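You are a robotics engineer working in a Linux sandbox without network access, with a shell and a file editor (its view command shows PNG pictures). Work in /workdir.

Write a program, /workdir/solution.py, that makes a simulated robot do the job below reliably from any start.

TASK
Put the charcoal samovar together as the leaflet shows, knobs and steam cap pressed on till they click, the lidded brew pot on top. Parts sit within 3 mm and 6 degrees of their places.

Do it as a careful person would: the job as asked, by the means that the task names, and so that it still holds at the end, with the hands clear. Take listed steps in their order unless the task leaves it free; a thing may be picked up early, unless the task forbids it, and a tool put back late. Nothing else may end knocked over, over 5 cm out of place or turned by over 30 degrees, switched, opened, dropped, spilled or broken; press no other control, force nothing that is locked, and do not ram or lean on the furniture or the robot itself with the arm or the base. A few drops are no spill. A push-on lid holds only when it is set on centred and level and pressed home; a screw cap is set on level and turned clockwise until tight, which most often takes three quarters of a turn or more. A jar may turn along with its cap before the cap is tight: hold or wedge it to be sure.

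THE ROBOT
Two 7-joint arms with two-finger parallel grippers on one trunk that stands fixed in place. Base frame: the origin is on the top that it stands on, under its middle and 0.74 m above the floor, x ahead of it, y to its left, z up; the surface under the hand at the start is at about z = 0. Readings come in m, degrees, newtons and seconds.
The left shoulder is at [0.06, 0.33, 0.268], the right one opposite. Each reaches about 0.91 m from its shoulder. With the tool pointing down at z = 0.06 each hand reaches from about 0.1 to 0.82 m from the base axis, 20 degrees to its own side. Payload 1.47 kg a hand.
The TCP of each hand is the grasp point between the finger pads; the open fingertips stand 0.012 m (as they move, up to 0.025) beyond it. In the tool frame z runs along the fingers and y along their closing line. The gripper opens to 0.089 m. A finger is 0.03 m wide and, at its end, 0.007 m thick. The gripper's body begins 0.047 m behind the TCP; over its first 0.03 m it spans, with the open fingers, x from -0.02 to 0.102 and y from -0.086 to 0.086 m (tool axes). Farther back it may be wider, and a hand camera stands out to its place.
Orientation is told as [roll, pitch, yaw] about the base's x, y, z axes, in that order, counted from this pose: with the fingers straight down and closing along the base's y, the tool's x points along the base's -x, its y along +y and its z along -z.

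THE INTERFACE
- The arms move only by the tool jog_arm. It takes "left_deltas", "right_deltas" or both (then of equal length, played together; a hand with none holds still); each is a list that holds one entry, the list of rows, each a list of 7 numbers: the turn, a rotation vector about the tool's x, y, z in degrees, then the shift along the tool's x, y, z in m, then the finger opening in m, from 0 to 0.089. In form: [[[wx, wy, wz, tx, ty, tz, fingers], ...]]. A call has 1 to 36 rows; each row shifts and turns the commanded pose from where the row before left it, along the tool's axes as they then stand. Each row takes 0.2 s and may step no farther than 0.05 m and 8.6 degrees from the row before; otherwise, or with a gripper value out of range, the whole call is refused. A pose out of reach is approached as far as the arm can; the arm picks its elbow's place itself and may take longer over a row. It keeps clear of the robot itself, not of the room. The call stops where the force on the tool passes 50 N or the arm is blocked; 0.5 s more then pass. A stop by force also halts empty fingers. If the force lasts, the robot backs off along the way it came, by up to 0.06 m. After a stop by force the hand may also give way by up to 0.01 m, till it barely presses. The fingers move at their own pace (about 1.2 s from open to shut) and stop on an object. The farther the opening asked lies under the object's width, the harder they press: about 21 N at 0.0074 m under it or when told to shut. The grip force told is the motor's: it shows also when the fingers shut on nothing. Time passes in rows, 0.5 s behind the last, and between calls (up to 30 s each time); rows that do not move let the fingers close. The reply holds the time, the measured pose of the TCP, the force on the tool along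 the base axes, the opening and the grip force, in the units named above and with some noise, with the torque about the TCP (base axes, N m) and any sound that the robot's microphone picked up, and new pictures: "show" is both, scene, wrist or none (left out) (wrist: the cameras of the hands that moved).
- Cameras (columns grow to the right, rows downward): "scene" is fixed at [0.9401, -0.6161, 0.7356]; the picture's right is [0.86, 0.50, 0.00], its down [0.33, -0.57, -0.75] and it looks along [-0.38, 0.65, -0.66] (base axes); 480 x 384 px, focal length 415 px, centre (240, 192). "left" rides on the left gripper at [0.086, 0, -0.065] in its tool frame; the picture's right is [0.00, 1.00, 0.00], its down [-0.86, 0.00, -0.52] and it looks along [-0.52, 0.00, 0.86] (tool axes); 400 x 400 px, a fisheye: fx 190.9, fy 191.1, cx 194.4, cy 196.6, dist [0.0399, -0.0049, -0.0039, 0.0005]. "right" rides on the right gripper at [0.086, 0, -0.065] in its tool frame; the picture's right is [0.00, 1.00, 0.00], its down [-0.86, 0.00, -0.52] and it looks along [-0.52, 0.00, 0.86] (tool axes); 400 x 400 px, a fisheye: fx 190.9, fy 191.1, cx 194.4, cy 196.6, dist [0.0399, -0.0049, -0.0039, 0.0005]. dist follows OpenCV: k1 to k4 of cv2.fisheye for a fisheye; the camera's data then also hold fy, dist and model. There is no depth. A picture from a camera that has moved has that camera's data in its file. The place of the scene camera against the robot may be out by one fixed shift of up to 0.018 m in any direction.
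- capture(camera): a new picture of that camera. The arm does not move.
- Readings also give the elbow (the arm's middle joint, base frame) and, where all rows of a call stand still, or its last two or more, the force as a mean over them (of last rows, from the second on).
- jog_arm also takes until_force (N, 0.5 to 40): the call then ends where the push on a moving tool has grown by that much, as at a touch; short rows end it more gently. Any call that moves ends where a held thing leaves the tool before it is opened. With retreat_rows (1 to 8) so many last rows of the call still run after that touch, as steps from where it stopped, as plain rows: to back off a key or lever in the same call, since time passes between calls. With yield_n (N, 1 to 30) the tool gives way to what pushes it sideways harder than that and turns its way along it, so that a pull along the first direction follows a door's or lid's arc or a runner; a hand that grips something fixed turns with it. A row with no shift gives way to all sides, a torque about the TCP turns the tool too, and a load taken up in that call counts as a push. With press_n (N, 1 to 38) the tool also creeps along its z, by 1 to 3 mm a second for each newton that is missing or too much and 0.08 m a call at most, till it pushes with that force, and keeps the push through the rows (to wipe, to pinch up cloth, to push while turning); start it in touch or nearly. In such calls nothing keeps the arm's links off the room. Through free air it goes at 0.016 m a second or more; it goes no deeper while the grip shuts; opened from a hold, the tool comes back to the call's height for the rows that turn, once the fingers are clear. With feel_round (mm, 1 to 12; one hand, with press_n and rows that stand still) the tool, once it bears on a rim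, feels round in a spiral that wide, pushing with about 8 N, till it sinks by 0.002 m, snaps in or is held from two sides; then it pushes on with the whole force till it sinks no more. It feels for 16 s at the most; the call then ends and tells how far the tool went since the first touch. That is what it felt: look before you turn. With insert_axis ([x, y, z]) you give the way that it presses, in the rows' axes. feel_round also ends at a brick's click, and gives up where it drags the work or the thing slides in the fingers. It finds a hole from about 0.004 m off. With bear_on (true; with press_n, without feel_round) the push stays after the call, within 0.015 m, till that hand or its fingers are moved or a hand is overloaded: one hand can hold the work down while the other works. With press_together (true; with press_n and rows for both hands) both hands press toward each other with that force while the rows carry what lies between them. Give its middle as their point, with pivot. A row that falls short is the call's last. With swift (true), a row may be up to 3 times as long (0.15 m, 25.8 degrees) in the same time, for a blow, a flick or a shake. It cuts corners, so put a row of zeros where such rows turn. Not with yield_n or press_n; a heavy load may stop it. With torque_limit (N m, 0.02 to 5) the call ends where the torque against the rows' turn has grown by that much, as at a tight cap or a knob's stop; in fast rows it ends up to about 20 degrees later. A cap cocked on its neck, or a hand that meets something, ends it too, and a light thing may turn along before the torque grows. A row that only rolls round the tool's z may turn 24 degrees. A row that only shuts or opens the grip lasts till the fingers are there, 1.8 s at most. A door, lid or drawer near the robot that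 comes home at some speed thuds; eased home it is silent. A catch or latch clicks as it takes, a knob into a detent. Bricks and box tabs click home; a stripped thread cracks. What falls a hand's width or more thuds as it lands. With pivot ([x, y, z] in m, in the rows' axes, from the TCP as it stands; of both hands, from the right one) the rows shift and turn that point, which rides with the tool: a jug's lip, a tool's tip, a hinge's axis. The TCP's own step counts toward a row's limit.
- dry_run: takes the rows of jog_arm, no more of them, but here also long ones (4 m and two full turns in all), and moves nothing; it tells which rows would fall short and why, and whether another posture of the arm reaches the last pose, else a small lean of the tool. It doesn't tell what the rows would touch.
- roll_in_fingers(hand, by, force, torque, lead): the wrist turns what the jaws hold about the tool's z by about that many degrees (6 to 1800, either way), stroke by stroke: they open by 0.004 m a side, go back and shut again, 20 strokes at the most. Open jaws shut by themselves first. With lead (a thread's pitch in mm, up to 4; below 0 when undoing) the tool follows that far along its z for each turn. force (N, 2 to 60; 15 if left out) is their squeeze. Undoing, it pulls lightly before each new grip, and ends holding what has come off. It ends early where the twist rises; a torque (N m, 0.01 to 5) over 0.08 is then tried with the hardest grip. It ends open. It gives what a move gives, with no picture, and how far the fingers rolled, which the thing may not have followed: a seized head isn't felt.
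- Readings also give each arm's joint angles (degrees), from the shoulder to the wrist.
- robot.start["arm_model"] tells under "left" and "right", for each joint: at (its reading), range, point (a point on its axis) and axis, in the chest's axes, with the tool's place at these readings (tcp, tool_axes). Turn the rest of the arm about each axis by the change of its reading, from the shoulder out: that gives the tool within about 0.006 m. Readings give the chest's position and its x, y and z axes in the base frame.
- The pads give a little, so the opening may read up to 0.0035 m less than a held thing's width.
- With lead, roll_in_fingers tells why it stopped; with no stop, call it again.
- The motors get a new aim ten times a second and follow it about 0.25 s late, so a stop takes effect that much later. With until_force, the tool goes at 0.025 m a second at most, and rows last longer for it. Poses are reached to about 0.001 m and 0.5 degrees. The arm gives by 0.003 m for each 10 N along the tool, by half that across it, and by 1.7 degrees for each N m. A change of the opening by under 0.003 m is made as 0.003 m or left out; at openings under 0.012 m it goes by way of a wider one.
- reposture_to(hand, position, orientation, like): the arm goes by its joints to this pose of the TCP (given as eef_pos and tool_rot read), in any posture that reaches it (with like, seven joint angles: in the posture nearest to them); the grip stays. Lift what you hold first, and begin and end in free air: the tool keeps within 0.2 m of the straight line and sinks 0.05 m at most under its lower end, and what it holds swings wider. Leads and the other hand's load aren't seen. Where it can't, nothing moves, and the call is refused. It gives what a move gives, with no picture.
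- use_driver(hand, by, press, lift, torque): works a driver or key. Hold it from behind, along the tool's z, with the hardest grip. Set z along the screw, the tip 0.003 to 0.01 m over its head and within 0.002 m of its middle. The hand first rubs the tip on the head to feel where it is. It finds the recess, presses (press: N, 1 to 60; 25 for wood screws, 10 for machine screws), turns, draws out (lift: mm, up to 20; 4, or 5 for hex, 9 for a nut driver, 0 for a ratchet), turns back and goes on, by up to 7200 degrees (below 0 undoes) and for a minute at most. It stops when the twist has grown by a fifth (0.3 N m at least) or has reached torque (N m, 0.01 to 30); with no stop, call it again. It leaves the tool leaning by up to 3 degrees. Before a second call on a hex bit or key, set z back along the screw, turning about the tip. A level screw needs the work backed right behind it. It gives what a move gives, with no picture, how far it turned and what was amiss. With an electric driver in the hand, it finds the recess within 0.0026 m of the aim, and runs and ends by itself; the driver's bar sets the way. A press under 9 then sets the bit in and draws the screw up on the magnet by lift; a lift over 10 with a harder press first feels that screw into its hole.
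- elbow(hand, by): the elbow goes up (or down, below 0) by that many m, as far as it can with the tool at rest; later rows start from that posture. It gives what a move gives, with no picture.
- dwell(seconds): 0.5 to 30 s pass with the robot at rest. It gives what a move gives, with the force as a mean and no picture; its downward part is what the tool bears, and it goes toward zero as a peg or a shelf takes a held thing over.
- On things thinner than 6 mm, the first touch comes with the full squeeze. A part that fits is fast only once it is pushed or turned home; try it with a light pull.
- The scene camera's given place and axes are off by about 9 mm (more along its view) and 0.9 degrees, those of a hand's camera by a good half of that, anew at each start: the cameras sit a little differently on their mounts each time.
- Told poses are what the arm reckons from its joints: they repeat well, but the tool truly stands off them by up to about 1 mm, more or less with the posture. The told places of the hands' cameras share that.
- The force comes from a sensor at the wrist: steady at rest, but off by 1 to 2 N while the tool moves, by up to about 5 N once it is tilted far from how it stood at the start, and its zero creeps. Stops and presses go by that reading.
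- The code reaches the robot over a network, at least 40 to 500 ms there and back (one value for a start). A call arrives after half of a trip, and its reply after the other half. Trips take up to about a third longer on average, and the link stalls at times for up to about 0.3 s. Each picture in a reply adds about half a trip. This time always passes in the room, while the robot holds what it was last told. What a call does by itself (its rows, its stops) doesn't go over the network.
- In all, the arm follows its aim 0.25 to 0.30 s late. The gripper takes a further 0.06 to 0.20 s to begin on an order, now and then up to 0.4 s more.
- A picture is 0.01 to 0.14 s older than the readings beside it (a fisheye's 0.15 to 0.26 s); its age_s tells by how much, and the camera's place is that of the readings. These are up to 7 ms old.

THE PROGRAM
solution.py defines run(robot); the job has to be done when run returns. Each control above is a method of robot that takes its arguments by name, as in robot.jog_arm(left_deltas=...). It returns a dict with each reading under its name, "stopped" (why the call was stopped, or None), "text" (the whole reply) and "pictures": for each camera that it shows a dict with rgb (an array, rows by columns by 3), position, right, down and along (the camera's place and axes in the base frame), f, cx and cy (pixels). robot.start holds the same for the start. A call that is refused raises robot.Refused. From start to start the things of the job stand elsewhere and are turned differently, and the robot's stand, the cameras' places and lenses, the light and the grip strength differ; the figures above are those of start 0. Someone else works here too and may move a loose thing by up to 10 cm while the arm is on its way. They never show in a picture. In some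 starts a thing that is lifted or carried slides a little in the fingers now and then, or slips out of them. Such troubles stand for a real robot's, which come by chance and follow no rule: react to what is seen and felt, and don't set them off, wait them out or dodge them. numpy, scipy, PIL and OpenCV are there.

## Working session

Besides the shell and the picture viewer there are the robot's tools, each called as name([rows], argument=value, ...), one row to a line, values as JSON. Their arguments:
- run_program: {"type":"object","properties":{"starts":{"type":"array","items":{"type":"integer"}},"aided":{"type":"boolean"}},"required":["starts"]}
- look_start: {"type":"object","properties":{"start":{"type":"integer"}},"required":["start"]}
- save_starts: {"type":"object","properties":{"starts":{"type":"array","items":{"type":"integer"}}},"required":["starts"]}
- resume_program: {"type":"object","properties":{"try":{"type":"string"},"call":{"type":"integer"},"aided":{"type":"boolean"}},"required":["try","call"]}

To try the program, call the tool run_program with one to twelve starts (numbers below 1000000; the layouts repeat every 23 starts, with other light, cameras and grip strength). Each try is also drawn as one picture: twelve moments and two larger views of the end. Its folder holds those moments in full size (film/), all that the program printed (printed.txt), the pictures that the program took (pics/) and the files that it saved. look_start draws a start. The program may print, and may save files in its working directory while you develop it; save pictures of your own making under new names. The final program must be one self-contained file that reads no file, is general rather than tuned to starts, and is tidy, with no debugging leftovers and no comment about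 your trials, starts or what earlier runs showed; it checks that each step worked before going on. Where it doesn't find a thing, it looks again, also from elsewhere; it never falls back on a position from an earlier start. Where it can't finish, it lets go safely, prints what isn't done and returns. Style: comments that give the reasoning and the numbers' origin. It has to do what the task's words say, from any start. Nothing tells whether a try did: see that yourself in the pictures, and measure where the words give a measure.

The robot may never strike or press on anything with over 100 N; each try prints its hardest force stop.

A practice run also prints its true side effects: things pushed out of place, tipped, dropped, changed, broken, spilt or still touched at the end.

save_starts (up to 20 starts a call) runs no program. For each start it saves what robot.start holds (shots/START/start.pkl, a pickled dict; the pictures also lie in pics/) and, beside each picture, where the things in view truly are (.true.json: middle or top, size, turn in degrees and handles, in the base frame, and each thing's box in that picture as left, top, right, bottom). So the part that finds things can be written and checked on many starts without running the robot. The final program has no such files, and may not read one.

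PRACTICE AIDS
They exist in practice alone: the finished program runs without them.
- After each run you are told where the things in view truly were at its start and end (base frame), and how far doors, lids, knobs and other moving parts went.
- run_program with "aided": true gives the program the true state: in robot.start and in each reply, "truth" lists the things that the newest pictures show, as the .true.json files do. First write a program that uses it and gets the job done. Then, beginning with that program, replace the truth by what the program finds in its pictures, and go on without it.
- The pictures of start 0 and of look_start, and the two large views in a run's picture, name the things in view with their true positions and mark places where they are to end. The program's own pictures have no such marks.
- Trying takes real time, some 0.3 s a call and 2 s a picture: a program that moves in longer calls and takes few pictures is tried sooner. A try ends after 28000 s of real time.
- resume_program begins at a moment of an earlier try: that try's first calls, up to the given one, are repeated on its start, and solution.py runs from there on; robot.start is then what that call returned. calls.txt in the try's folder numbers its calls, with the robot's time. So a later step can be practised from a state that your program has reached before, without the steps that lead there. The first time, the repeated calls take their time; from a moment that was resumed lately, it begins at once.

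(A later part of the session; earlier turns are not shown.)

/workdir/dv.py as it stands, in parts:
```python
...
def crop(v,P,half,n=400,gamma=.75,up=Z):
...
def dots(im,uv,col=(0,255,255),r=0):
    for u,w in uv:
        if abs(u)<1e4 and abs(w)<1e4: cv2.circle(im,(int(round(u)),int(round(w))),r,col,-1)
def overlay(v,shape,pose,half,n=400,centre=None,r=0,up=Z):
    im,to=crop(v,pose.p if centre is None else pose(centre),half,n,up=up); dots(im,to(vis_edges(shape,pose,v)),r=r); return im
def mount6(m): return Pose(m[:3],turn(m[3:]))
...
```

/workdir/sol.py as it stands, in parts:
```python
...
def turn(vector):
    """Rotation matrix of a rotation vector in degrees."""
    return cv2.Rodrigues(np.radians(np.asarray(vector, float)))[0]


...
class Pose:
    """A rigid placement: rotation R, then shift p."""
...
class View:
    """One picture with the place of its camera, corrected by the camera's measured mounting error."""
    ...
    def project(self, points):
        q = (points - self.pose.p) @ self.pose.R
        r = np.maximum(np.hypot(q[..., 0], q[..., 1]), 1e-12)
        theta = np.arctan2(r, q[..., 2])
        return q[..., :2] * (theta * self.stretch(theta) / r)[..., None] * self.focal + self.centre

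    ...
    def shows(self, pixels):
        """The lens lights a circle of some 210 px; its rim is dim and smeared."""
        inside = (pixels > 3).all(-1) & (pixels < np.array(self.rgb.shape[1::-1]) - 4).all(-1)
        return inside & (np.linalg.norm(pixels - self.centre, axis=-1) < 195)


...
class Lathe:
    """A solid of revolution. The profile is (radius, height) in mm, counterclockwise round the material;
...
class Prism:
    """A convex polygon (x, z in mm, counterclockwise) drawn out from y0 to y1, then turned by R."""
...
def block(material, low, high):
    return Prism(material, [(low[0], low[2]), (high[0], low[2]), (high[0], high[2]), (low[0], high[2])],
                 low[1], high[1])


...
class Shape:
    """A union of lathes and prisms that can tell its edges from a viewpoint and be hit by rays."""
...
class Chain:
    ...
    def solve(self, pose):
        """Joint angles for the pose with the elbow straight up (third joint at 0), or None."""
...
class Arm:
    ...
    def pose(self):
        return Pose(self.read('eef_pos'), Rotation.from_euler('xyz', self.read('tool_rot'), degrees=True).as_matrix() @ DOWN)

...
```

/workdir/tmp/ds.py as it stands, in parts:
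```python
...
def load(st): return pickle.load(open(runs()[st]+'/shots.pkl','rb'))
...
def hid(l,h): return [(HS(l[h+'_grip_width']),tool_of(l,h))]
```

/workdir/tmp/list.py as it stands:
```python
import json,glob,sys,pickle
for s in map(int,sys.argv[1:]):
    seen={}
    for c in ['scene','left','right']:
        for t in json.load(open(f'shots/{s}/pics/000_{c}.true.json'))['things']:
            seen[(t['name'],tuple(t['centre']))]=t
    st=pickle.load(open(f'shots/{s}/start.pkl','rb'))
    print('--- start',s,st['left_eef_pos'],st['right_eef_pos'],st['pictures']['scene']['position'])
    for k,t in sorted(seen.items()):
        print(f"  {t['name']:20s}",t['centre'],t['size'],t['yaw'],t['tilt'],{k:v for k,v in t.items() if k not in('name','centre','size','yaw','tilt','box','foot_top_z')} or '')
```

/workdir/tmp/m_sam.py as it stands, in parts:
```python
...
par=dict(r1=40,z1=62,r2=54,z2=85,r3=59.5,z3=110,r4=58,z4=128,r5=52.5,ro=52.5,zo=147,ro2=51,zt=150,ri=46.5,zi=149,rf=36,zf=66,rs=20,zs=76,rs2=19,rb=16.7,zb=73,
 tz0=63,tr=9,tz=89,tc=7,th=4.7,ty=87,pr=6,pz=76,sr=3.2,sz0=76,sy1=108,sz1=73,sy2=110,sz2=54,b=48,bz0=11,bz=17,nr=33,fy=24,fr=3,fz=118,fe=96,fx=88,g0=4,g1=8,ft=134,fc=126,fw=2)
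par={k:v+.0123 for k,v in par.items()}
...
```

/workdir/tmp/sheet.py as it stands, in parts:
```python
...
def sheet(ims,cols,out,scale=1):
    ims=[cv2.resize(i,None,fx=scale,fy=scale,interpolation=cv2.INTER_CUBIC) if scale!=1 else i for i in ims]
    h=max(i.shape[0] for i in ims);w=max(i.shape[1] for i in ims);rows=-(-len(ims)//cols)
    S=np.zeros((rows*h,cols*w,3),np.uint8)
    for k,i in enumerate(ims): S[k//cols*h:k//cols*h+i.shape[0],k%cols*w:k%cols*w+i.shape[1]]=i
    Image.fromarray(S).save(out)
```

```bash
cd /workdir; cat tmp/ds.py tmp/m_sam.py tmp/m_parts.py; ./py -c "
import pickle
g=pickle.load(open('tmp/g008b.pkl','rb')); print({k:round(float(v),2) for k,v in g[2].items()})
p=pickle.load(open('tmp/par.pkl','rb')); print({n:{k:round(float(v),2) for k,v in q.items()} for n,q in p.items()})
"; cat ex.py; cat tmp/collect.py; cat tmp/sheet.py
```

```text
"""dataset access"""
from m_parts import *
import glob,re
def runs(): return {int(re.search(r'start(\d+)',d).group(1)):d for d in sorted(glob.glob('/workdir/runs/01[12]_start*'))}
def load(st): return pickle.load(open(runs()[st]+'/shots.pkl','rb'))
class HS:
    def __init__(s,w): s.h=Hand(w)
    def cast(s,eye,rays): return s.h.cast(eye,rays),None
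def sampose(t): return Pose([*t['centre'][:2],0],turn(Z*t['yaw']))@Pose([0,.029,0])
def hid(l,h): return [(HS(l[h+'_grip_width']),tool_of(l,h))]
from mb import *
def make(p):
    p=D(p)
    pcs=[Lathe(BRASS,[(0,52),(24,52),(p.r1,p.z1),(p.r2,p.z2),(p.r3,p.z3),(p.r4,p.z4),(p.r5,143),(p.ro,p.zo),(p.ro2,p.zt),(p.ri,p.zi,TIN),(52,120),(49,90),(p.rf,p.zf),(p.rs,p.zf),(p.rs,p.zs),(p.rs2,p.zs),(p.rb,p.zb),(p.rb,p.zf),(0,p.zf)]),
      Lathe(BRASS,[(0,p.tz0),(p.tr,p.tz0),(p.tr,p.tz),(p.tc,p.tz),(p.th,p.tz-2.5,BLACK),(p.th,70),(0,70)],(0,-p.ty,0)),
      rod(BRASS,p.pr,(0,-40,p.pz),(0,-p.ty+7,p.pz)),rod(BRASS,p.sr,(0,-p.ty-7,p.sz0),(0,-p.sy1,p.sz1)),rod(BRASS,p.sr,(0,-p.sy1,p.sz1),(0,-p.sy2,p.sz2)),
      block(BRASS,(-p.b,-p.b,p.bz0),(p.b,p.b,p.bz)),Lathe(BRASS,[(0,p.bz),(p.nr,p.bz),(22,32),(22,52),(0,52)])]
    for R in(np.eye(3),turn(Z*180)):
        for y in(-p.fy,p.fy):
            pcs.append(rod(BRASS,p.fr,R@[50,y,p.fz],R@[p.fe,y,p.fz]))
            for s in(-1,1):
                poly=[(p.fx+s*p.g0,p.fz),(p.fx+s*p.g1,p.fz),(p.fx+s*p.g1,p.ft),(p.fx+s*(p.g1-1),p.ft),(p.fx+s*p.g0,p.fc)]
                pcs.append(Prism(BRASS,poly,y-p.fw,y+p.fw,R))
    return Shape(pcs,2)
par=dict(r1=40,z1=62,r2=54,z2=85,r3=59.5,z3=110,r4=58,z4=128,r5=52.5,ro=52.5,zo=147,ro2=51,zt=150,ri=46.5,zi=149,rf=36,zf=66,rs=20,zs=76,rs2=19,rb=16.7,zb=73,
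 tz0=63,tr=9,tz=89,tc=7,th=4.7,ty=87,pr=6,pz=76,sr=3.2,sz0=76,sy1=108,sz1=73,sy2=110,sz2=54,b=48,bz0=11,bz=17,nr=33,fy=24,fr=3,fz=118,fe=96,fx=88,g0=4,g1=8,ft=134,fc=126,fw=2)
par={k:v+.0123 for k,v in par.items()}
if __name__=='__main__':
  S=shots('006'); MOUNTS['r']=[np.array([-.00035,-.001,.0119,.75,.81,-.07]),np.r_[[.002]*3,[.3]*3]]
  hand=rough_hand()
  g=dict(pose=Pose([.521,-.04,0],turn(Z*-54))@Pose([0,.0265,0]),sd=[.003,.003,1e-9,1e-9,1e-9,2],views=[(View(r['pictures'][h]),[(hand,tool_of(l,h))],'r') for t,h,r,l in S])
  free={k:1.0 for k in par if k!='zt'}
  sh=solve(make,par,free,[g],[4,4,3,3,2,2,1.5,1.5,1.5,1.5])
  pickle.dump((par,MOUNTS,g['pose']),open('tmp/sam.pkl','wb'))
  sheet([overlay(g['views'][k][0],sh,g['pose'],.11,600,(0,0,.085)) for k in(11,12,18,19,20,9)],3,'tmp/a.png')
  print(np.array([v.own for v,h,k in g['views']]).std(0)*[1e3,1e3,1e3,1,1,1])
from mb import *
def lid(p):
    p=D(p)
    return Shape([Lathe(BRASS,[(p.rb,0),(p.rp0,0),(p.rp,p.z0),(p.R,p.z0),(p.R,p.z1),(p.rm,p.zm),(p.rc,p.z2),(p.rc,p.H),(p.ri,p.H),(p.ri,p.zu),(p.rb,0)]),
      *[rod(BRASS,p.pr,(s*p.px,0,10),(s*p.px,0,p.pz)) for s in(-1,1)],rod(BRASS,p.vr,(0,p.vy,10),(0,p.vy,p.vz))],1.5)
def crown(p):
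    p=D(p)
    return Shape([Lathe(BRASS,[(p.ri,0),(p.r0,0),(p.r0,p.z0),(p.R,p.z1),(p.R,p.H),(p.rt,p.H),(p.rw,p.zw),(p.rw,p.zf),(p.ri,p.zf2),(p.ri,0)])],1.5)
def potlid(p):
    p=D(p)
    return Shape([Lathe(WHITE,[(0,0),(p.r0,0),(p.r1,p.za),(p.r1,p.z0),(p.R,p.z0),(p.R,p.z1),(p.rm,p.zm),(p.rn,p.z2,BLUE),(p.rk,p.z3),(p.rk,p.z4),(p.rt,p.H),(0,p.H)])],1.2)
def pot(p):
    p=D(p)
    return Shape([Lathe(WHITE,[(0,0),(p.r0,0),(p.r00,p.z0),(p.R0,p.z1),(p.R,p.b0,BLUE),(p.R,p.b1,WHITE),(p.R2,p.z2),(p.rt,p.H),(p.ri,p.H),(p.ri,p.H-6),(24,30),(15,8),(0,8)]),
      rod(WHITE,p.sr,(-24,0,p.sz0),(p.sx1,0,p.sz1)),rod(WHITE,p.sr2,(p.sx1,0,p.sz1),(p.sx2,0,p.sz2)),
      rod(WHITE,p.hr,(23,0,p.hz0),(p.hx1,0,p.hz1)),rod(WHITE,p.hr,(p.hx1,0,p.hz1),(p.hx2,0,p.hz2)),rod(WHITE,p.hr,(p.hx2,0,p.hz2),(p.hx3,0,p.hz3)),rod(WHITE,p.hr,(p.hx3,0,p.hz3),(26,0,p.hz4))],1.5)
def grip(p):
    p=D(p)
    return Shape([Lathe(BRASS,[(0,-p.L),(p.rp,-p.L),(p.rp,-p.l,BROWN),(p.re,-p.l),(p.R,-p.lc),(p.R,p.lc),(p.re,p.l),(p.rp,p.l,BRASS),(p.rp,p.L),(0,p.L)])],1.2)
def flue(p):
    p=D(p)
    return Shape([Lathe(COPPER,[(p.ri,0),(p.r0,0),(p.R,p.z0),(p.R,p.z1),(p.r1,p.H),(p.ri,p.H,BLACK),(p.ri,0)])],2)
def cap(p):
    p=D(p)
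    return Shape([Lathe(BRASS,[(p.ri,0),(p.r0,0),(p.R,p.z1),(p.rm,p.zm),(p.rt,p.H),(0,p.H),(0,p.zh),(p.ri,p.zh),(p.ri,0)])],1.)
def knob(p):
    p=D(p)
    return Shape([Lathe(BLACK,[(p.ri,0),(p.r0,0),(p.r1,p.z0),(p.R,p.z1),(p.R,p.z2),(p.rt,p.H),(0,p.H),(0,10),(p.ri,10),(p.ri,0)])],1.)
def key(p):
    p=D(p)
    rings=[Lathe(BRASS,[(p.hi,-p.t),(p.ho,-p.t),(p.ho,p.t),(p.hi,p.t),(p.hi,-p.t)],(x,0,p.zc+z),Y) for x,z in((p.dx,0),(-p.dx,0),(0,p.dz),(0,-p.dz))]
    return Shape([Lathe(BRASS,[(0,0),(p.r0,0),(p.rs,p.z0),(p.rs,p.z1),(p.R,p.z1),(p.R,p.z2),(p.rn,p.z3),(0,p.z3)]),*rings],1.)
PAR=dict(lid=dict(ri=16.6,rb=19,zu=3,rp0=43,rp=46,z0=7,R=54,z1=10,rm=42,zm=13.5,rc=21.6,z2=17,H=32,pr=1.6,px=40,pz=21,vr=3.4,vy=40,vz=21),
 crown=dict(ri=17.5,r0=21.4,z0=8,R=29,z1=23,H=34,rt=24.2,rw=23,zw=32,zf=24,zf2=22),
 potlid=dict(r0=13,r1=15,za=3,z0=6,R=20,z1=8,rm=12,zm=12,rn=6,z2=14,rk=6.8,z3=16,z4=24.5,rt=5,H=26),
 pot=dict(r0=20,r00=21,z0=10,R0=28,z1=19,R=29,b0=22,b1=30,R2=27,z2=39,rt=20,H=50,ri=16,sr=4.5,sr2=3,sz0=22,sx1=-40,sz1=28,sx2=-48,sz2=49,hr=3,hz0=42,hx1=42,hz1=43,hx2=48,hz2=32,hx3=42,hz3=22,hz4=18),
 grip=dict(L=27.5,rp=3,l=20,re=6,R=9,lc=15.5),flue=dict(ri=13,r0=15.5,R=16,z0=1,z1=118,r1=14.5,H=120),
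 cap=dict(ri=4,r0=8.5,R=8.5,z1=14,rm=7,zm=16.5,rt=3,H=18,zh=10),knob=dict(ri=2.2,r0=8.5,r1=8.5,z0=10,R=10,z1=13,z2=19,rt=7,H=21),
 key=dict(hi=3.4,ho=6.9,t=3,zc=37.5,dx=9.1,dz=8.5,r0=3.5,rs=4.7,z0=1.2,z1=17,R=9,z2=19.2,rn=3.6,z3=22))
PAR={n:{k:v+.0123 for k,v in p.items()} for n,p in PAR.items()}
MAKE=dict(lid=lid,crown=crown,potlid=potlid,pot=pot,grip=grip,flue=flue,cap=cap,knob=knob,key=key)
NAME=dict(lid='ring lid',crown='samovar crown',potlid='brew pot lid',pot='little brew pot',grip='wooden grip',flue='copper flue',cap='steam cap',knob='black lid knob',key='tap key')
def tpose(t):
    R=turn(Z*t['yaw'])
    if t['name']=='wooden grip': return Pose(t['centre'],R@turn(X*90))
    return Pose([*t['centre'][:2],round(t['centre'][2]-t['size'][2]/2,2)],R)
{'r1': 39.3, 'z1': 62.57, 'r2': 57.89, 'z2': 87.29, 'r3': 58.52, 'z3': 109.47, 'r4': 57.15, 'z4': 127.32, 'r5': 50.49, 'ro': 51.7, 'zo': 149.26, 'ro2': 52.13, 'zt': 150.01, 'ri': 46.62, 'zi': 150.4, 'rf': 41.86, 'zf': 66.51, 'rs': 18.86, 'zs': 81.04, 'rs2': 19.54, 'rb': 16.43, 'zb': 72.57, 'tz0': 67.08, 'tr': 9.75, 'tz': 90.07, 'tc': 6.5, 'th': 5.74, 'ty': 87.92, 'pr': 3.21, 'pz': 73.49, 'sr': 3.68, 'sz0': 80.43, 'sy1': 109.7, 'sz1': 70.56, 'sy2': 110.62, 'sz2': 57.04, 'b': 47.43, 'bz0': 18.64, 'bz': 18.59, 'nr': 32.4, 'fy': 23.46, 'fr': 2.58, 'fz': 120.03, 'fe': 95.2, 'fx': 87.8, 'g0': 3.5, 'g1': 7.86, 'ft': 134.3, 'fc': 129.82, 'fw': 1.96}
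{'lid': {'ri': 16.41, 'rb': 19.3, 'zu': 3.43, 'rp0': 43.05, 'rp': 46.07, 'z0': 9.99, 'R': 53.99, 'z1': 9.99, 'rm': 42.48, 'zm': 13.97, 'rc': 21.6, 'z2': 17.63, 'H': 32.13, 'pr': 1.5, 'px': 40.03, 'pz': 20.89, 'vr': 3.34, 'vy': 40.01, 'vz': 21.28}, 'crown': {'ri': 17.98, 'r0': 20.54, 'z0': 7.94, 'R': 29.05, 'z1': 23.32, 'H': 34.32, 'rt': 24.4, 'rw': 22.63, 'zw': 29.99, 'zf': 24.73, 'zf2': 20.7}, 'potlid': {'r0': 10.42, 'r1': 15.11, 'za': 1.61, 'z0': 8.71, 'R': 20.17, 'z1': 8.87, 'rm': 12.09, 'zm': 12.06, 'rn': 5.01, 'z2': 13.55, 'rk': 6.62, 'z3': 21.34, 'z4': 24.69, 'rt': 6.75, 'H': 24.45}, 'pot': {'r0': 21.17, 'r00': 22.52, 'z0': 11.31, 'R0': 26.6, 'z1': 19.86, 'R': 28.79, 'b0': 25.24, 'b1': 33.03, 'R2': 28.64, 'z2': 39.75, 'rt': 21.11, 'H': 52.38, 'ri': 15.56, 'sr': 5.08, 'sr2': 3.26, 'sz0': 20.38, 'sx1': -39.62, 'sz1': 30.99, 'sx2': -47.9, 'sz2': 50.24, 'hr': 2.92, 'hz0': 44.56, 'hx1': 42.76, 'hz1': 45.24, 'hx2': 46.6, 'hz2': 32.79, 'hx3': 42.74, 'hz3': 25.85, 'hz4': 21.06}, 'grip': {'L': 27.44, 'rp': 2.83, 'l': 19.97, 're': 5.75, 'R': 8.68, 'lc': 14.95}, 'flue': {'ri': 12.55, 'r0': 14.61, 'R': 15.67, 'z0': 2.73, 'z1': 117.98, 'r1': 14.83, 'H': 120.66}, 'cap': {'ri': 4.06, 'r0': 8.05, 'R': 8.16, 'z1': 14.34, 'rm': 8.05, 'zm': 14.84, 'rt': 2.98, 'H': 17.26, 'zh': 10.01}, 'knob': {'ri': 2.23, 'r0': 7.76, 'r1': 8.38, 'z0': 9.65, 'R': 9.35, 'z1': 15.09, 'z2': 18.33, 'rt': 9.38, 'H': 18.45}, 'key': {'hi': 3.37, 'ho': 6.61, 't': 2.75, 'zc': 38.54, 'dx': 9.1, 'dz': 8.06, 'r0': 1.41, 'rs': 4.25, 'z0': 2.11, 'z1': 19.25, 'R': 9.01, 'z2': 20.52, 'rn': 3.62, 'z3': 22.02}}
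"""dev: exploration with the sol.py arm layer"""
import sys,pickle; sys.path.insert(0,'/workdir')
from sol import *
np.set_printoptions(precision=2,suppress=True,linewidth=160)
CAM=Pose([.086,0,-.065],np.array([[0,1,0],[-.8556,0,-.5176],[-.5176,0,.8556]]).T)
class Ex:
    def __init__(s,robot):
        s.r=robot; s.link=Link(robot); s.L=Arm(s.link,'left'); s.R=Arm(s.link,'right'); s.shots=[]
        s.truth=robot.start.get('truth',[])
    def snap(s,a,tag=''):
        r=s.r.capture(camera=a.name); s.shots.append((tag,a.name,r,dict(s.link.reading,pictures=None))); s.note(r); return r
    def note(s,r):
        new=r.get('truth',[]); cnt=lambda L,n:sum(t['name']==n for t in L)
        names={t['name'] for t in new if cnt(new,t['name'])>=cnt(s.truth,t['name'])}
        s.truth=[t for t in s.truth if t['name'] not in names]+[t for t in new if t['name'] in names]
    def get(s,name,k=0): return [t for t in s.truth if t['name']==name][k]
    def save(s): pickle.dump(s.shots,open('shots.pkl','wb'))
    def go(s,a,pose,height=0,**kw):
        st=a.follow(a.path(a.aim,pose,height),**kw)
        if st: print('STOP',st)
        return st
    def clear(s,pose):
        P=[(x,sg*y,z) for x in(-.017,.017) for sg in(-1,1) for y,z in((.045,.015),(.055,.015),(.06,-.02),(.085,-.05),(.045,-.02))]
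        P+=[(x,y,z) for x in(-.025,0,.025) for y in np.linspace(-.045,.045,5) for z in(-.047,-.09,-.13,-.18)]+[(x,y,z) for x in(.05,.07,.085,.105) for y in(-.015,.015) for z in(-.055,-.085)]
        P=pose(P); c=P[:,2].min()-.012
        for t in s.truth:
            if 'board' in t['name'] or 'yaw' not in t or 'size' not in t: continue
            q=(P-t['centre'])@turn(Z*t['yaw']); h=np.array(t['size'])/2
            if t['tilt']>30: h=np.array([h.max(),h.max(),t['centre'][2]])
            c=min(c,np.linalg.norm(np.maximum(abs(q)-h,0),axis=1).min())
        return c
    def view(s,a,target,dist,yaw,elev,tag,off=(0,0),height=.24):
        R=tool_turn(yaw)@turn(Y*(elev-58.8)); al=R@CAM.R[:,2]
        eye=np.array(target)-dist*al
        R=R@CAM.R@turn([off[0],off[1],0])@CAM.R.T
        p=Pose(eye-R@CAM.p,R)
        if s.clear(p)<.008: return False
        if any(not np.isfinite(a.chain.strain(q)[0]) for q in (p,Pose([*p.p[:2],max(height,p.p[2])],R))): return False
        s.go(a,p,height,rest=1); s.snap(a,tag); return True
import sys; sys.path.insert(0,'/workdir')
from ex import *
NAMES=['copper flue','ring lid','tap key','wooden grip','samovar crown','little brew pot','brew pot lid','black lid knob','steam cap']
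def run(robot):
    e=Ex(robot)
    try: body(e)
    finally:
        e.shots=[(t,h,r,{k:v for k,v in l.items() if k not in('truth','text','arm_model')}) for t,h,r,l in e.shots]; e.save()
def body(e):
    park={'left':Pose([.33,.45,.33],tool_turn(180)),'right':Pose([.33,-.45,.33],tool_turn(180))}
    def lift(a):
        j=a.read('joint angles'); el=a.read('elbow'); want=a.chain.solve(a.pose)
        if want is not None and a.chain.forward(want)[1][3][2]>el[2]+.02:
            e.link.call('elbow',hand=a.name,by=.15); print('elbow',j[2],el,'->',a.read('joint angles')[2],a.read('elbow'),(a.pose.p-a.aim.p)*1e3)
    for a in (e.L,e.R): e.go(a,park[a.name],.33)
    for a in (e.L,e.R):
        for yaw in (50,110,160,200,250,310):
            if not e.view(a,[.52,a.chain.side*.27,0],.325,yaw,63,'survey',(8,0),.22): print('no survey',yaw)
            lift(a)
        t=e.get('charcoal samovar'); B=Pose([*t['centre'][:2],0],turn(Z*t['yaw']))((0,.029,.11))
        for yaw,el in ((315,50),(225,75),(135,50),(45,75)):
            for dy,de in((0,0),(20,0),(-20,0),(0,15),(0,-15),(40,10),(-40,10),(40,-20),(-40,-20)):
                if e.view(a,B,.2,yaw+dy,el+de,'cal',(8,0),.22): break
            lift(a)
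        e.go(a,park[a.name],.3)
    for a in (e.L,e.R):
        for t in sorted([t for t in e.truth if t['name'] in NAMES and t['centre'][1]*a.chain.side>0],key=lambda t:t['centre'][0]):
            yaws=(60,180,300) if a.chain.wind(a.aim)<180 else (300,180,60)
            for yaw in yaws:
                t=min([u for u in e.truth if u['name']==t['name']],key=lambda u:np.linalg.norm(np.subtract(u['centre'],t['centre'])))
                d=.13+.5*max(t['size'])
                for dd,dy,el in [(dd,dy,el) for dd in(0,.04,.09) for dy in(0,30,-30) for el in(58,72,45)]:
                    if e.view(a,t['centre'],d+dd,yaw+dy,el,'close '+t['name'],(8,0),.2): break
            lift(a)
        e.go(a,park[a.name],.3)
import sys,pickle,numpy as np,cv2
from PIL import Image
def sheet(ims,cols,out,scale=1):
    ims=[cv2.resize(i,None,fx=scale,fy=scale,interpolation=cv2.INTER_CUBIC) if scale!=1 else i for i in ims]
    h=max(i.shape[0] for i in ims);w=max(i.shape[1] for i in ims);rows=-(-len(ims)//cols)
    S=np.zeros((rows*h,cols*w,3),np.uint8)
    for k,i in enumerate(ims): S[k//cols*h:k//cols*h+i.shape[0],k%cols*w:k%cols*w+i.shape[1]]=i
    Image.fromarray(S).save(out)
```

```bash
cd /workdir; cat tmp/aided_assembly.py; ./py tmp/list.py 2; ls start0 start0/pics; cat start0/pics/000_scene.json
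```

```text
import sys; sys.path.insert(0,'/workdir')
from ex import *
import re
def ext(w): return np.interp(w*1e3,[0,20,30,50,70,89],[24.2,25,24.8,22.9,18.8,12.3])*1e-3
def run(robot):
    e=Ex(robot)
    try: body(e)
    finally: e.save()
def body(e):
    t=e.get('charcoal samovar'); S=Pose([*t['centre'][:2],0],turn(Z*t['yaw']))@Pose([0,.029,0]); sy=t['yaw']
    rng=np.random.default_rng(1)
    park={'left':Pose([.3,.45,.35],tool_turn(180)),'right':Pose([.3,-.45,.35],tool_turn(180))}
    for a in (e.L,e.R): e.go(a,park[a.name],.38)
    for a in (e.L,e.R):
        for yaw in np.linspace(30,330,4):
            for k in range(20):
                if e.view(a,S.p+[0,0,.12],rng.uniform(.13,.26),yaw,rng.uniform(35,88),'cal',(rng.uniform(-12,35),rng.uniform(-30,30)),.25): break
        e.go(a,park[a.name],.3)
    def say(a,tag):
        tx=e.link.reading['text']; snd=[l for l in tx.split('\n') if re.search('heard|click',l,re.I)]
        print(' ',tag,S.inv(a.pose.p)*1e3,'F',a.read('ft_force'),'w',round(a.width*1e3,1),a.read('gripper_force'),str(e.link.reading['stopped'])[-95:-55],snd)
    def settle(a,goal):
        a.follow([goal],rest=2); a.follow([Pose(a.aim.p+goal.p-a.pose.p,goal.R@a.pose.R.T@a.aim.R)],rest=1)
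    def do(*A,**K):
        for k in range(3):
            if once(*A,**K): return
    def once(a,name,k,width,tip,yaws,goal,goalyaw,period,press,show=True,H=.3,dx=0):
        """tip: fingertip height over the part's underside; goal: the part's underside in samovar frame (mm)"""
        o=e.L if a is e.R else e.R
        t=e.get('charcoal samovar'); S2=Pose([*t['centre'][:2],0],turn(Z*t['yaw']))@Pose([0,.029,0])
        if np.linalg.norm(S2.p-S.p)>.0012: S.p=S2.p; print('moved',S.p)
        t=[t for t in e.truth if t['name']==name and np.linalg.norm(np.array(t['centre'])[:2]-S.p[:2])>.1 and t['centre'][2]<.1][0]
        c=np.array(t['centre']); a.opening=min(.089,width+.022)
        e.view(a,c,.17,180,80,'pre '+name,height=H)
        t=min([t for t in e.truth if t['name']==name],key=lambda t:np.linalg.norm(np.array(t['centre'])-c)); c=np.array(t['centre']); z0=c[2]-t['size'][2]/2
        best=[]
        for y in yaws:
          for m in range(int(360/period)):
            g=Pose([c[0],c[1],z0+tip+ext(width)],tool_turn(t['yaw']+y)); g=g.shifted(g.R[:,0]*dx)
            T=Pose(S(np.array(goal)*1e-3)+[0,0,tip+ext(width)],tool_turn(sy+goalyaw+y+m*period)); T=T.shifted(T.R[:,0]*dx)
            best.append((a.chain.strain(g)[0]+a.chain.strain(T)[0]+a.chain.strain(T.shifted([0,0,.06]))[0]+1e-4*abs(a.chain.wind(T)-180)+1e-4*abs(a.chain.wind(g)-180),len(best),g,T))
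        s,_,g,T=min(best); print(name,t['centre'],t['yaw'],'strain',round(s,2))
        e.go(a,g.shifted([0,0,.04]),.15); settle(a,g.shifted([0,0,.04])); a.follow([a.aim.shifted([0,0,-.04])],step=.01,rest=1); e.snap(a,'around '+name)
        a.opening=0; a.follow([a.aim]); say(a,'shut'); e.snap(a,'shut '+name)
        a.follow([a.aim.shifted([0,0,.05])],step=.015); a.follow([a.aim],rest=3); say(a,'lift'); r=e.snap(a,'held '+name)
        if a.width<width-.003:
            a.opening=.089; e.go(a,Pose([*a.aim.p[:2],.2],a.aim.R)); r=e.snap(a,'lost '+name); print('LOST',[(t['centre'],t['tilt']) for t in r['truth'] if t['name']==name]); return False
        if show:
            P=np.array([.45,a.chain.side*.08,.36]); oy=270 if o is e.L else 90
            for j,y in enumerate((180,90,135) if a is e.R else (180,270,225)):
                e.go(a,Pose(P,tool_turn(y+(0 if a is e.R else 0))),.3)
                for el in ((5,-22) if j%2==0 else (-22,5)):
                    if not e.view(o,P-[0,0,.03],.2+width*.4,oy,el,'seen '+name,height=.33): print('no view',el)
            e.snap(a,'held '+name); e.go(o,park[o.name],.35)
        up=.02 if name not in('copper flue','ring lid') else .1 if name=='copper flue' else .05
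        e.go(a,T.shifted([0,0,up]),max(H,T.p[2]+up)); settle(a,T.shifted([0,0,up])); say(a,'over'); r=e.snap(a,'over '+name)
        for t in r['truth']:
            if t['name']==name and t['centre'][2]>.1: print('   truth',S.inv(t['centre'])*1e3,t['yaw']-sy,t['tilt'])
        a.follow([a.aim.shifted([0,0,-up-.02])],step=.002,until_force=3); say(a,'touch'); e.snap(a,'touch '+name)
        for f in press:
            a.follow([a.aim],rest=6,press_n=f); say(a,f'press {f}')
        e.snap(a,'felt '+name)
        a.opening=width+.012; a.follow([a.aim]); say(a,'open')
        a.follow([a.aim.shifted([0,0,.06])],step=.01); r=e.snap(a,'after '+name)
        for t in r['truth']:
            if t['name'] in(name,'charcoal samovar') and t['centre'][2]>.07: print('   truth',t['name'],S.inv(t['centre'])*1e3,t['yaw']-sy,t['tilt'])
        if max(press)>30:
            a.opening=0; a.follow([a.aim]); a.follow([a.aim.shifted([0,0,-.06])],step=.002,until_force=3); say(a,'tip touch')
            for f in (20,37): a.follow([a.aim],rest=8,press_n=f); say(a,f'tip press {f}')
            a.follow([a.aim.shifted([0,0,.04])],step=.01); r=e.snap(a,'pressed '+name)
            print([(S.inv(t['centre'])*1e3,t['tilt']) for t in r['truth'] if t['name']==name])
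        a.follow([Pose([*a.aim.p[:2],max(H,a.aim.p[2])],a.aim.R)]); return True
    R,L=e.R,e.L; rd=range(0,360,30)
    do(R,'wooden grip',0,.018,.002,(90,270),(88,0,116.6),0,180,[4])
    do(R,'wooden grip',0,.018,.002,(90,270),(-88,0,116.6),0,180,[4],show=False)
    do(R,'tap key',0,.006,.031,(0,180),(0,-88,73),0,180,[5,15],show=False)
    do(R,'copper flue',0,.032,.095,rd,(0,0,66.5),0,30,[5,15],show=False)
    e.go(R,park['right'],.3)
    do(L,'ring lid',0,.044,.019,(0,180),(0,0,143),0,360,[5,15],show=False)
    e.go(L,park['left'],.3)
    def tang(name,w,tip,x,y,z,show):
        t=[t for t in e.truth if t['name']==name and t['centre'][2]<.1][0]
        do(R,name,0,w,tip,(bearing([x,y])-t['yaw']+sy+180*k for k in(0,1)),(x,y,z),t['yaw']-sy,180,[6,12,20,35],False)
    tang('steam cap',.017,.006,0,40,155,True)
    tang('black lid knob',.02,.009,40,0,155,True)
    tang('black lid knob',.02,.009,-40,0,155,False)
    e.go(R,park['right'],.3)
    do(L,'samovar crown',0,.058,.02,rd,(0,0,175),0,30,[5,15])
    do(L,'little brew pot',0,.058,.02,(0,180),(0,0,195),0,360,[4],H=.34)
    do(L,'brew pot lid',0,.013,.015,rd,(0,0,240),0,30,[3],H=.34)
    for yaw in (200,250,300):
        for el in (10,35,65): e.view(L,S.p+[0,0,.2],.21,yaw,el,'end',height=.36)
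    e.go(L,park['left'],.36)
    for yaw in (50,100,150):
        for el in (10,35,65): e.view(R,S.p+[0,0,.2],.21,yaw,el,'end',height=.36)
    e.go(R,park['right'],.36)
--- start 2 [0.3517, 0.1728, 0.383] [0.3557, -0.1628, 0.3265] [ 0.9299 -0.5399  0.7443]
  black lid knob       [0.504, -0.26, 0.021] [0.02, 0.02, 0.021] -80.0 0 
  black lid knob       [0.593, -0.224, 0.021] [0.02, 0.02, 0.021] -147.0 0 
  brew pot lid         [0.702, 0.433, 0.018] [0.04, 0.04, 0.026] 147.0 33 
  charcoal samovar     [0.592, 0.059, 0.075] [0.192, 0.173, 0.15] 159.0 0 
  copper flue          [0.44, -0.24, 0.07] [0.032, 0.032, 0.12] -152.0 0 
  little brew pot      [0.585, 0.413, 0.036] [0.102, 0.058, 0.052] -103.0 0 
  polishing board      [0.526, -0.22, 0.015] [0.24, 0.29, 0.029] 90.0 0 
  ring lid             [0.661, 0.268, 0.026] [0.108, 0.108, 0.032] 28.0 0 
  samovar crown        [0.39, 0.421, 0.024] [0.058, 0.058, 0.034] -102.0 23 
  samovar leaflet      [0.225, -0.021, 0.133] [0.42, 0.193, 0.265] 84.0 0 
  steam cap            [0.662, -0.1, 0.019] [0.017, 0.017, 0.018] 119.0 0 
  tap key              [0.522, -0.111, 0.022] [0.032, 0.018, 0.053] 110.0 67 
  wooden grip          [0.586, -0.288, 0.019] [0.018, 0.055, 0.018] 72.0 0 
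  wooden grip          [0.661, -0.156, 0.019] [0.018, 0.055, 0.018] -152.0 0 
start0:
pics

start0/pics:
000_left.json
000_left.png
000_right.json
000_right.png
000_scene.json
000_scene.png
{"position": [0.9401, -0.6161, 0.7356], "right": [0.8644, 0.5029, 0.0], "down": [0.3319, -0.5705, -0.7513], "along": [-0.3778, 0.6494, -0.66], "f": 415.3, "cx": 240.0, "cy": 192.0, "age_s": 0.025}
```

View /workdir/start0/pics/000_scene.png

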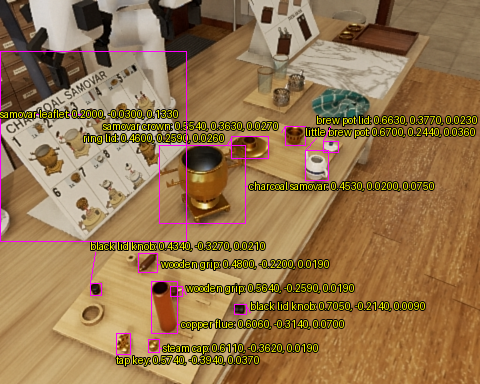

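```bash
cd /workdir; cat > tmp/s1.py <<'E'
from ds import *
st=int(sys.argv[1]); S=load(st)
ims=[r['pictures'][h]['rgb'] for t,h,r,l in S if t=='survey']
sheet(ims,4,'tmp/a.png')
print([(t,h) for t,h,r,l in S][:24])
E
./py tmp/s1.py 16
```

```text
[('survey', 'left'), ('survey', 'left'), ('survey', 'left'), ('survey', 'left'), ('survey', 'left'), ('survey', 'left'), ('cal', 'left'), ('cal', 'left'), ('cal', 'left'), ('cal', 'left'), ('survey', 'right'), ('survey', 'right'), ('survey', 'right'), ('survey', 'right'), ('survey', 'right'), ('survey', 'right'), ('cal', 'right'), ('cal', 'right'), ('cal', 'right'), ('cal', 'right'), ('close ring lid', 'left'), ('close ring lid', 'left'), ('close ring lid', 'left'), ('close samovar crown', 'left')]
```

View /workdir/tmp/a.png

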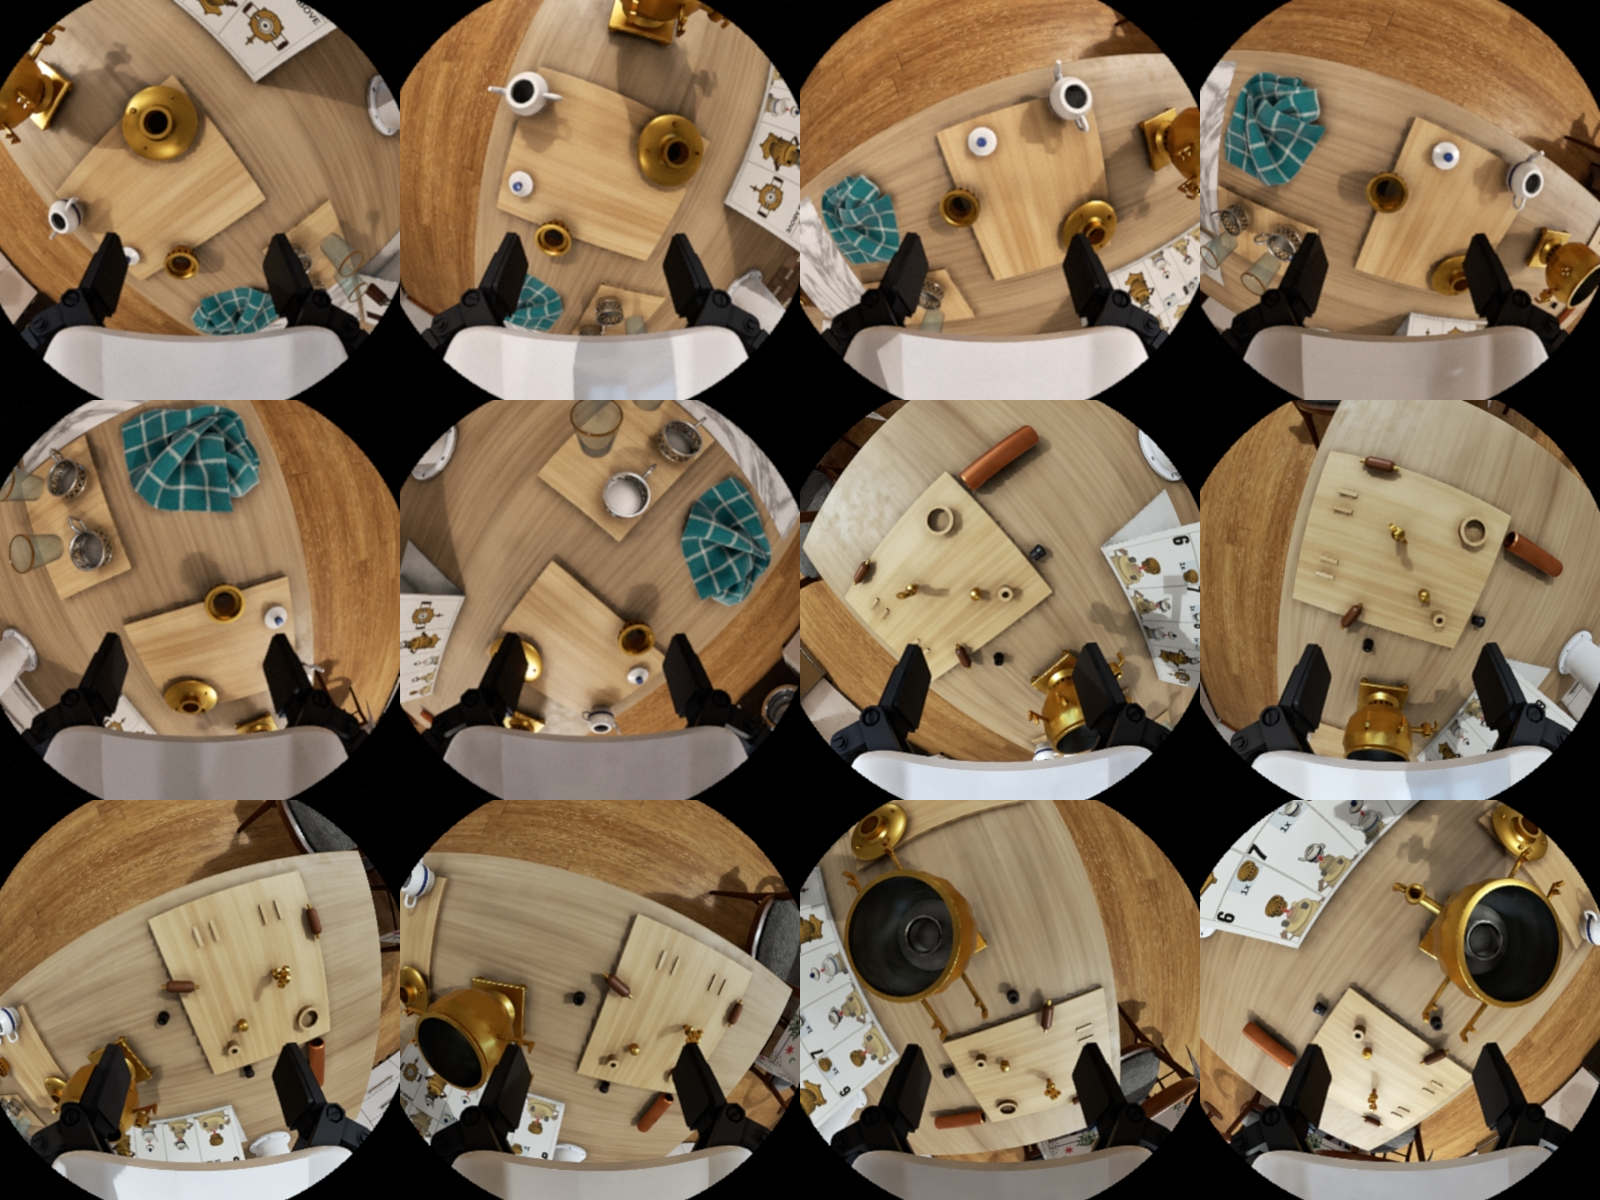

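```bash
cd /workdir; cat > tmp/s2.py <<'E'
from ds import *
M=pickle.load(open('tmp/mounts.pkl','rb'))
ims=[]
for st in (16,3,5):
    S=load(st); T=[t for s in S for t in s[2]['truth'] if 'leaflet' in t['name']][0]; print(T)
    P=Pose([*T['centre'][:2],0],turn(Z*T['yaw']))
    box=Shape([block(WHITE,(-210,-96.5,0),(210,96.5,265))],6)
    V=[View(r['pictures'][h],mount6(M[st][h])) for t,h,r,l in S]
    for end in (-1,1):
        c=P([end*.21,0,.08])
        def q(v):
            uv=v.project(c); e=P.inv(v.pose.p)
            return (uv[1]<230)*v.shows(uv)*(e[0]*end-.2)
        v=max(V,key=q); im,to=crop(v,c,.22,500); dots(im,to(P(box.rims[0]))); ims.append(im)
sheet(ims,3,'tmp/a.png')
E
./py tmp/s2.py
```

```text
{'name': 'samovar leaflet', 'centre': [0.213, -0.059, 0.133], 'size': [0.42, 0.193, 0.265], 'yaw': 91.0, 'tilt': 0, 'foot_top_z': [0.0, 0.265]}
{'name': 'samovar leaflet', 'centre': [0.192, -0.014, 0.133], 'size': [0.42, 0.193, 0.265], 'yaw': 82.0, 'tilt': 0, 'foot_top_z': [0.0, 0.265]}
{'name': 'samovar leaflet', 'centre': [0.216, -0.008, 0.133], 'size': [0.42, 0.193, 0.265], 'yaw': 100.0, 'tilt': 0, 'foot_top_z': [0.0, 0.265]}
```

View /workdir/tmp/a.png

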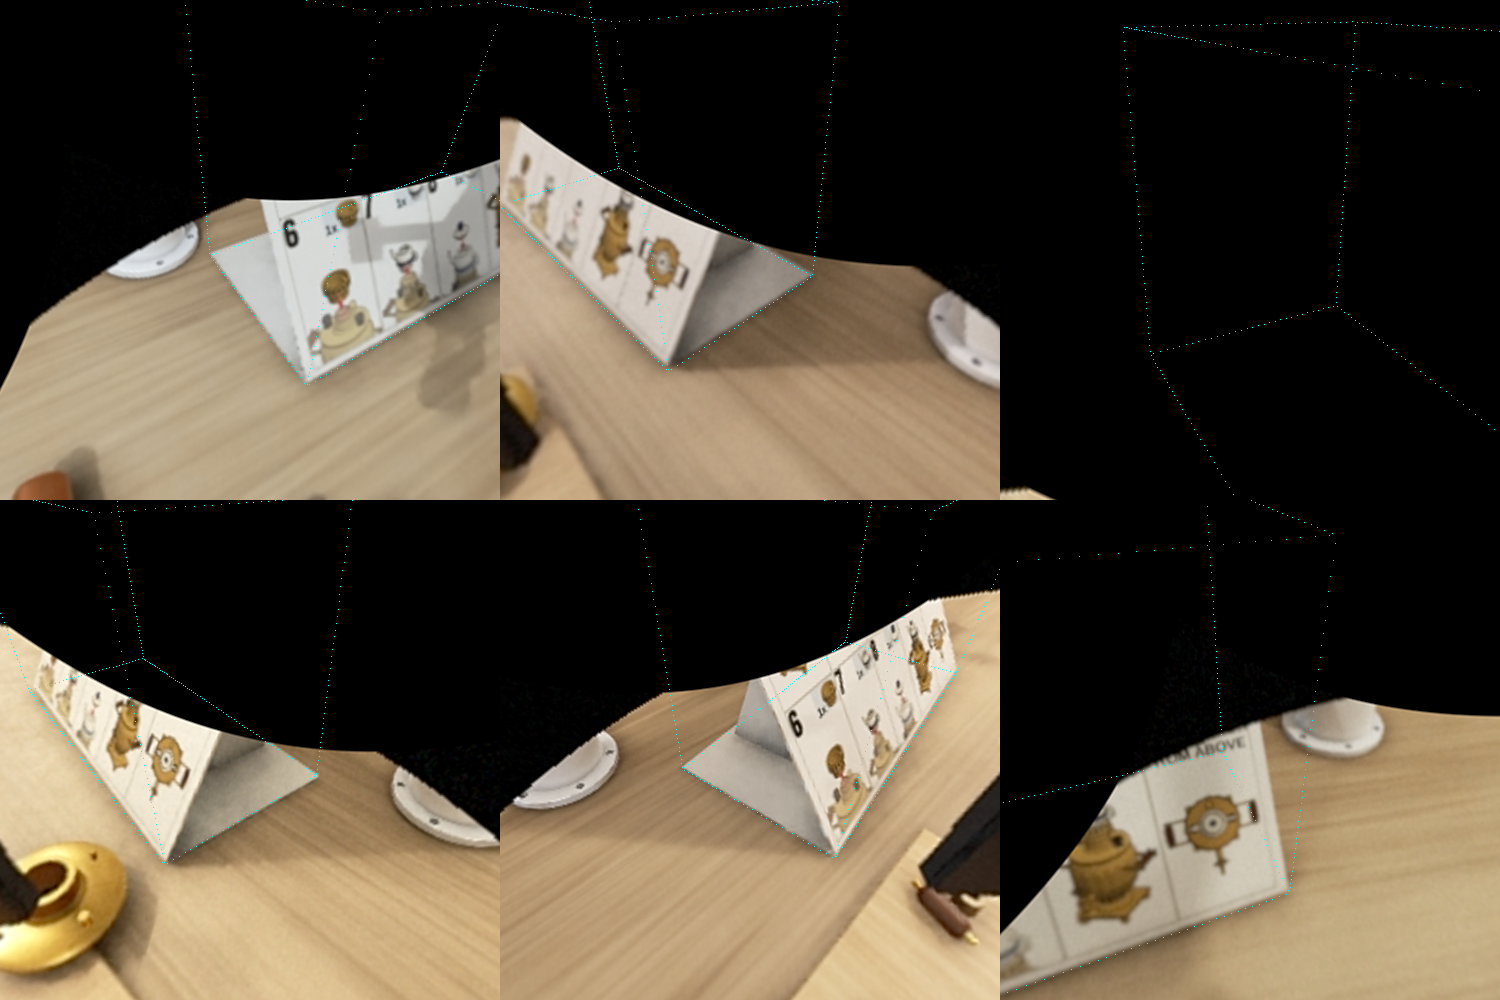

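```bash
cd /workdir; cat > tmp/s3.py <<'E'
from ds import *
M=pickle.load(open('tmp/mounts.pkl','rb'))
def leaf(p):
    p=D(p)
    return Shape([block(WHITE,(-210,-96.5,0),(210,96.5,p.t)),Prism(WHITE,[(-96.5,0),(-93,0),(p.top+3,263),(p.top,265)],-210,210,turn(Z*90))],8)
def board(p):
    p=D(p)
    pcs=[block(WOOD,(-120,-145,0),(120,145,10)),Lathe(WOOD,[(p.ri,10),(p.ro,10),(p.ro,p.h),(p.ri,p.h),(p.ri,10)],(-70,90,0)),
      Lathe(WOOD,[(p.ki,10),(p.ko,10),(p.ko,p.kh),(p.ki,p.kh),(p.ki,10)],(70,90,0))]
    pcs+=[block(WOOD,(s*x-p.w,p.y0,10),(s*x+p.w,p.y1,p.rh)) for s in(-1,1) for x in(p.x0,p.x1)]
    return Shape(pcs,3)
G=[];B=[]
for st in (16,3,5,2,8):
    S=load(st); T=[t for s in S for t in s[2]['truth'] if 'leaflet' in t['name']][0]
    for h in M[st]: MOUNTS[st,h]=[M[st][h],np.full(6,1e-7)]
    P=Pose([*T['centre'][:2],0],turn(Z*T['yaw']))
    G.append(dict(pose=P,sd=[.001,.001,1e-9,1e-9,1e-9,.5],views=[(View(r['pictures'][h]),hid(l,h),(st,h)) for t,h,r,l in S if t in('survey','cal')]))
    T=[t for s in S for t in s[2]['truth'] if 'polishing' in t['name']][0]; P=Pose([*T['centre'][:2],0],turn(Z*T['yaw']))
    B.append(dict(pose=P,sd=[.001,.001,1e-9,1e-9,1e-9,.5],views=[(View(r['pictures'][h]),hid(l,h),(st,h)) for t,h,r,l in S if h=='right']))
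    print({t['name'] for s in S for t in s[2]['truth']}) if st==16 else 0
for top in (55,85):
    par=dict(t=2.1,top=top+.01); sh=solve(leaf,par,dict(top=20,t=1),G,[10,8,5,3,2])
ims=[overlay(g['views'][k][0],sh,g['pose'],.25,500,(0,0,.08)) for g in G[:2] for k in (0,10,15)]
par=dict(ri=17,ro=22,h=22,ki=5,ko=10,kh=29,w=2.5,y0=-110,y1=-80,rh=15,x0=38,x1=62); par={k:v+.0123 for k,v in par.items()}
sh=solve(board,par,{k:2 for k in par},B[:3],[3,3,2,2],minc=6)
ims+=[overlay(B[0]['views'][k][0],sh,B[0]['pose'],.16,500) for k in (0,1,2)]
sheet(ims,3,'tmp/a.png')
E
./py tmp/s3.py | grep -v ^pose
```

```text
{'gilt-rimmed glass', 'brew pot lid', 'samovar crown', 'steam cap', 'teal cloth', 'samovar leaflet', 'ring lid', 'charcoal samovar', 'glass holder', 'wooden grip', 'glass board', 'copper flue', 'little brew pot', 'drying board', 'tap key', 'polishing board', 'black lid knob'}
med 0.242 12292 top=30.63(1.67) t=0.64(0.11)
med 0.242 12294 top=30.59(1.67) t=0.64(0.11)
med 0.33 43075 ri=16.34(0.10) ro=21.24(0.09) h=21.87(0.15) ki=4.53(0.17) ko=9.97(0.10) kh=29.23(0.19) w=2.64(0.06) y0=-109.84(0.22) y1=-80.69(0.18) rh=14.86(0.14) x0=37.79(0.08) x1=62.47(0.08)
```

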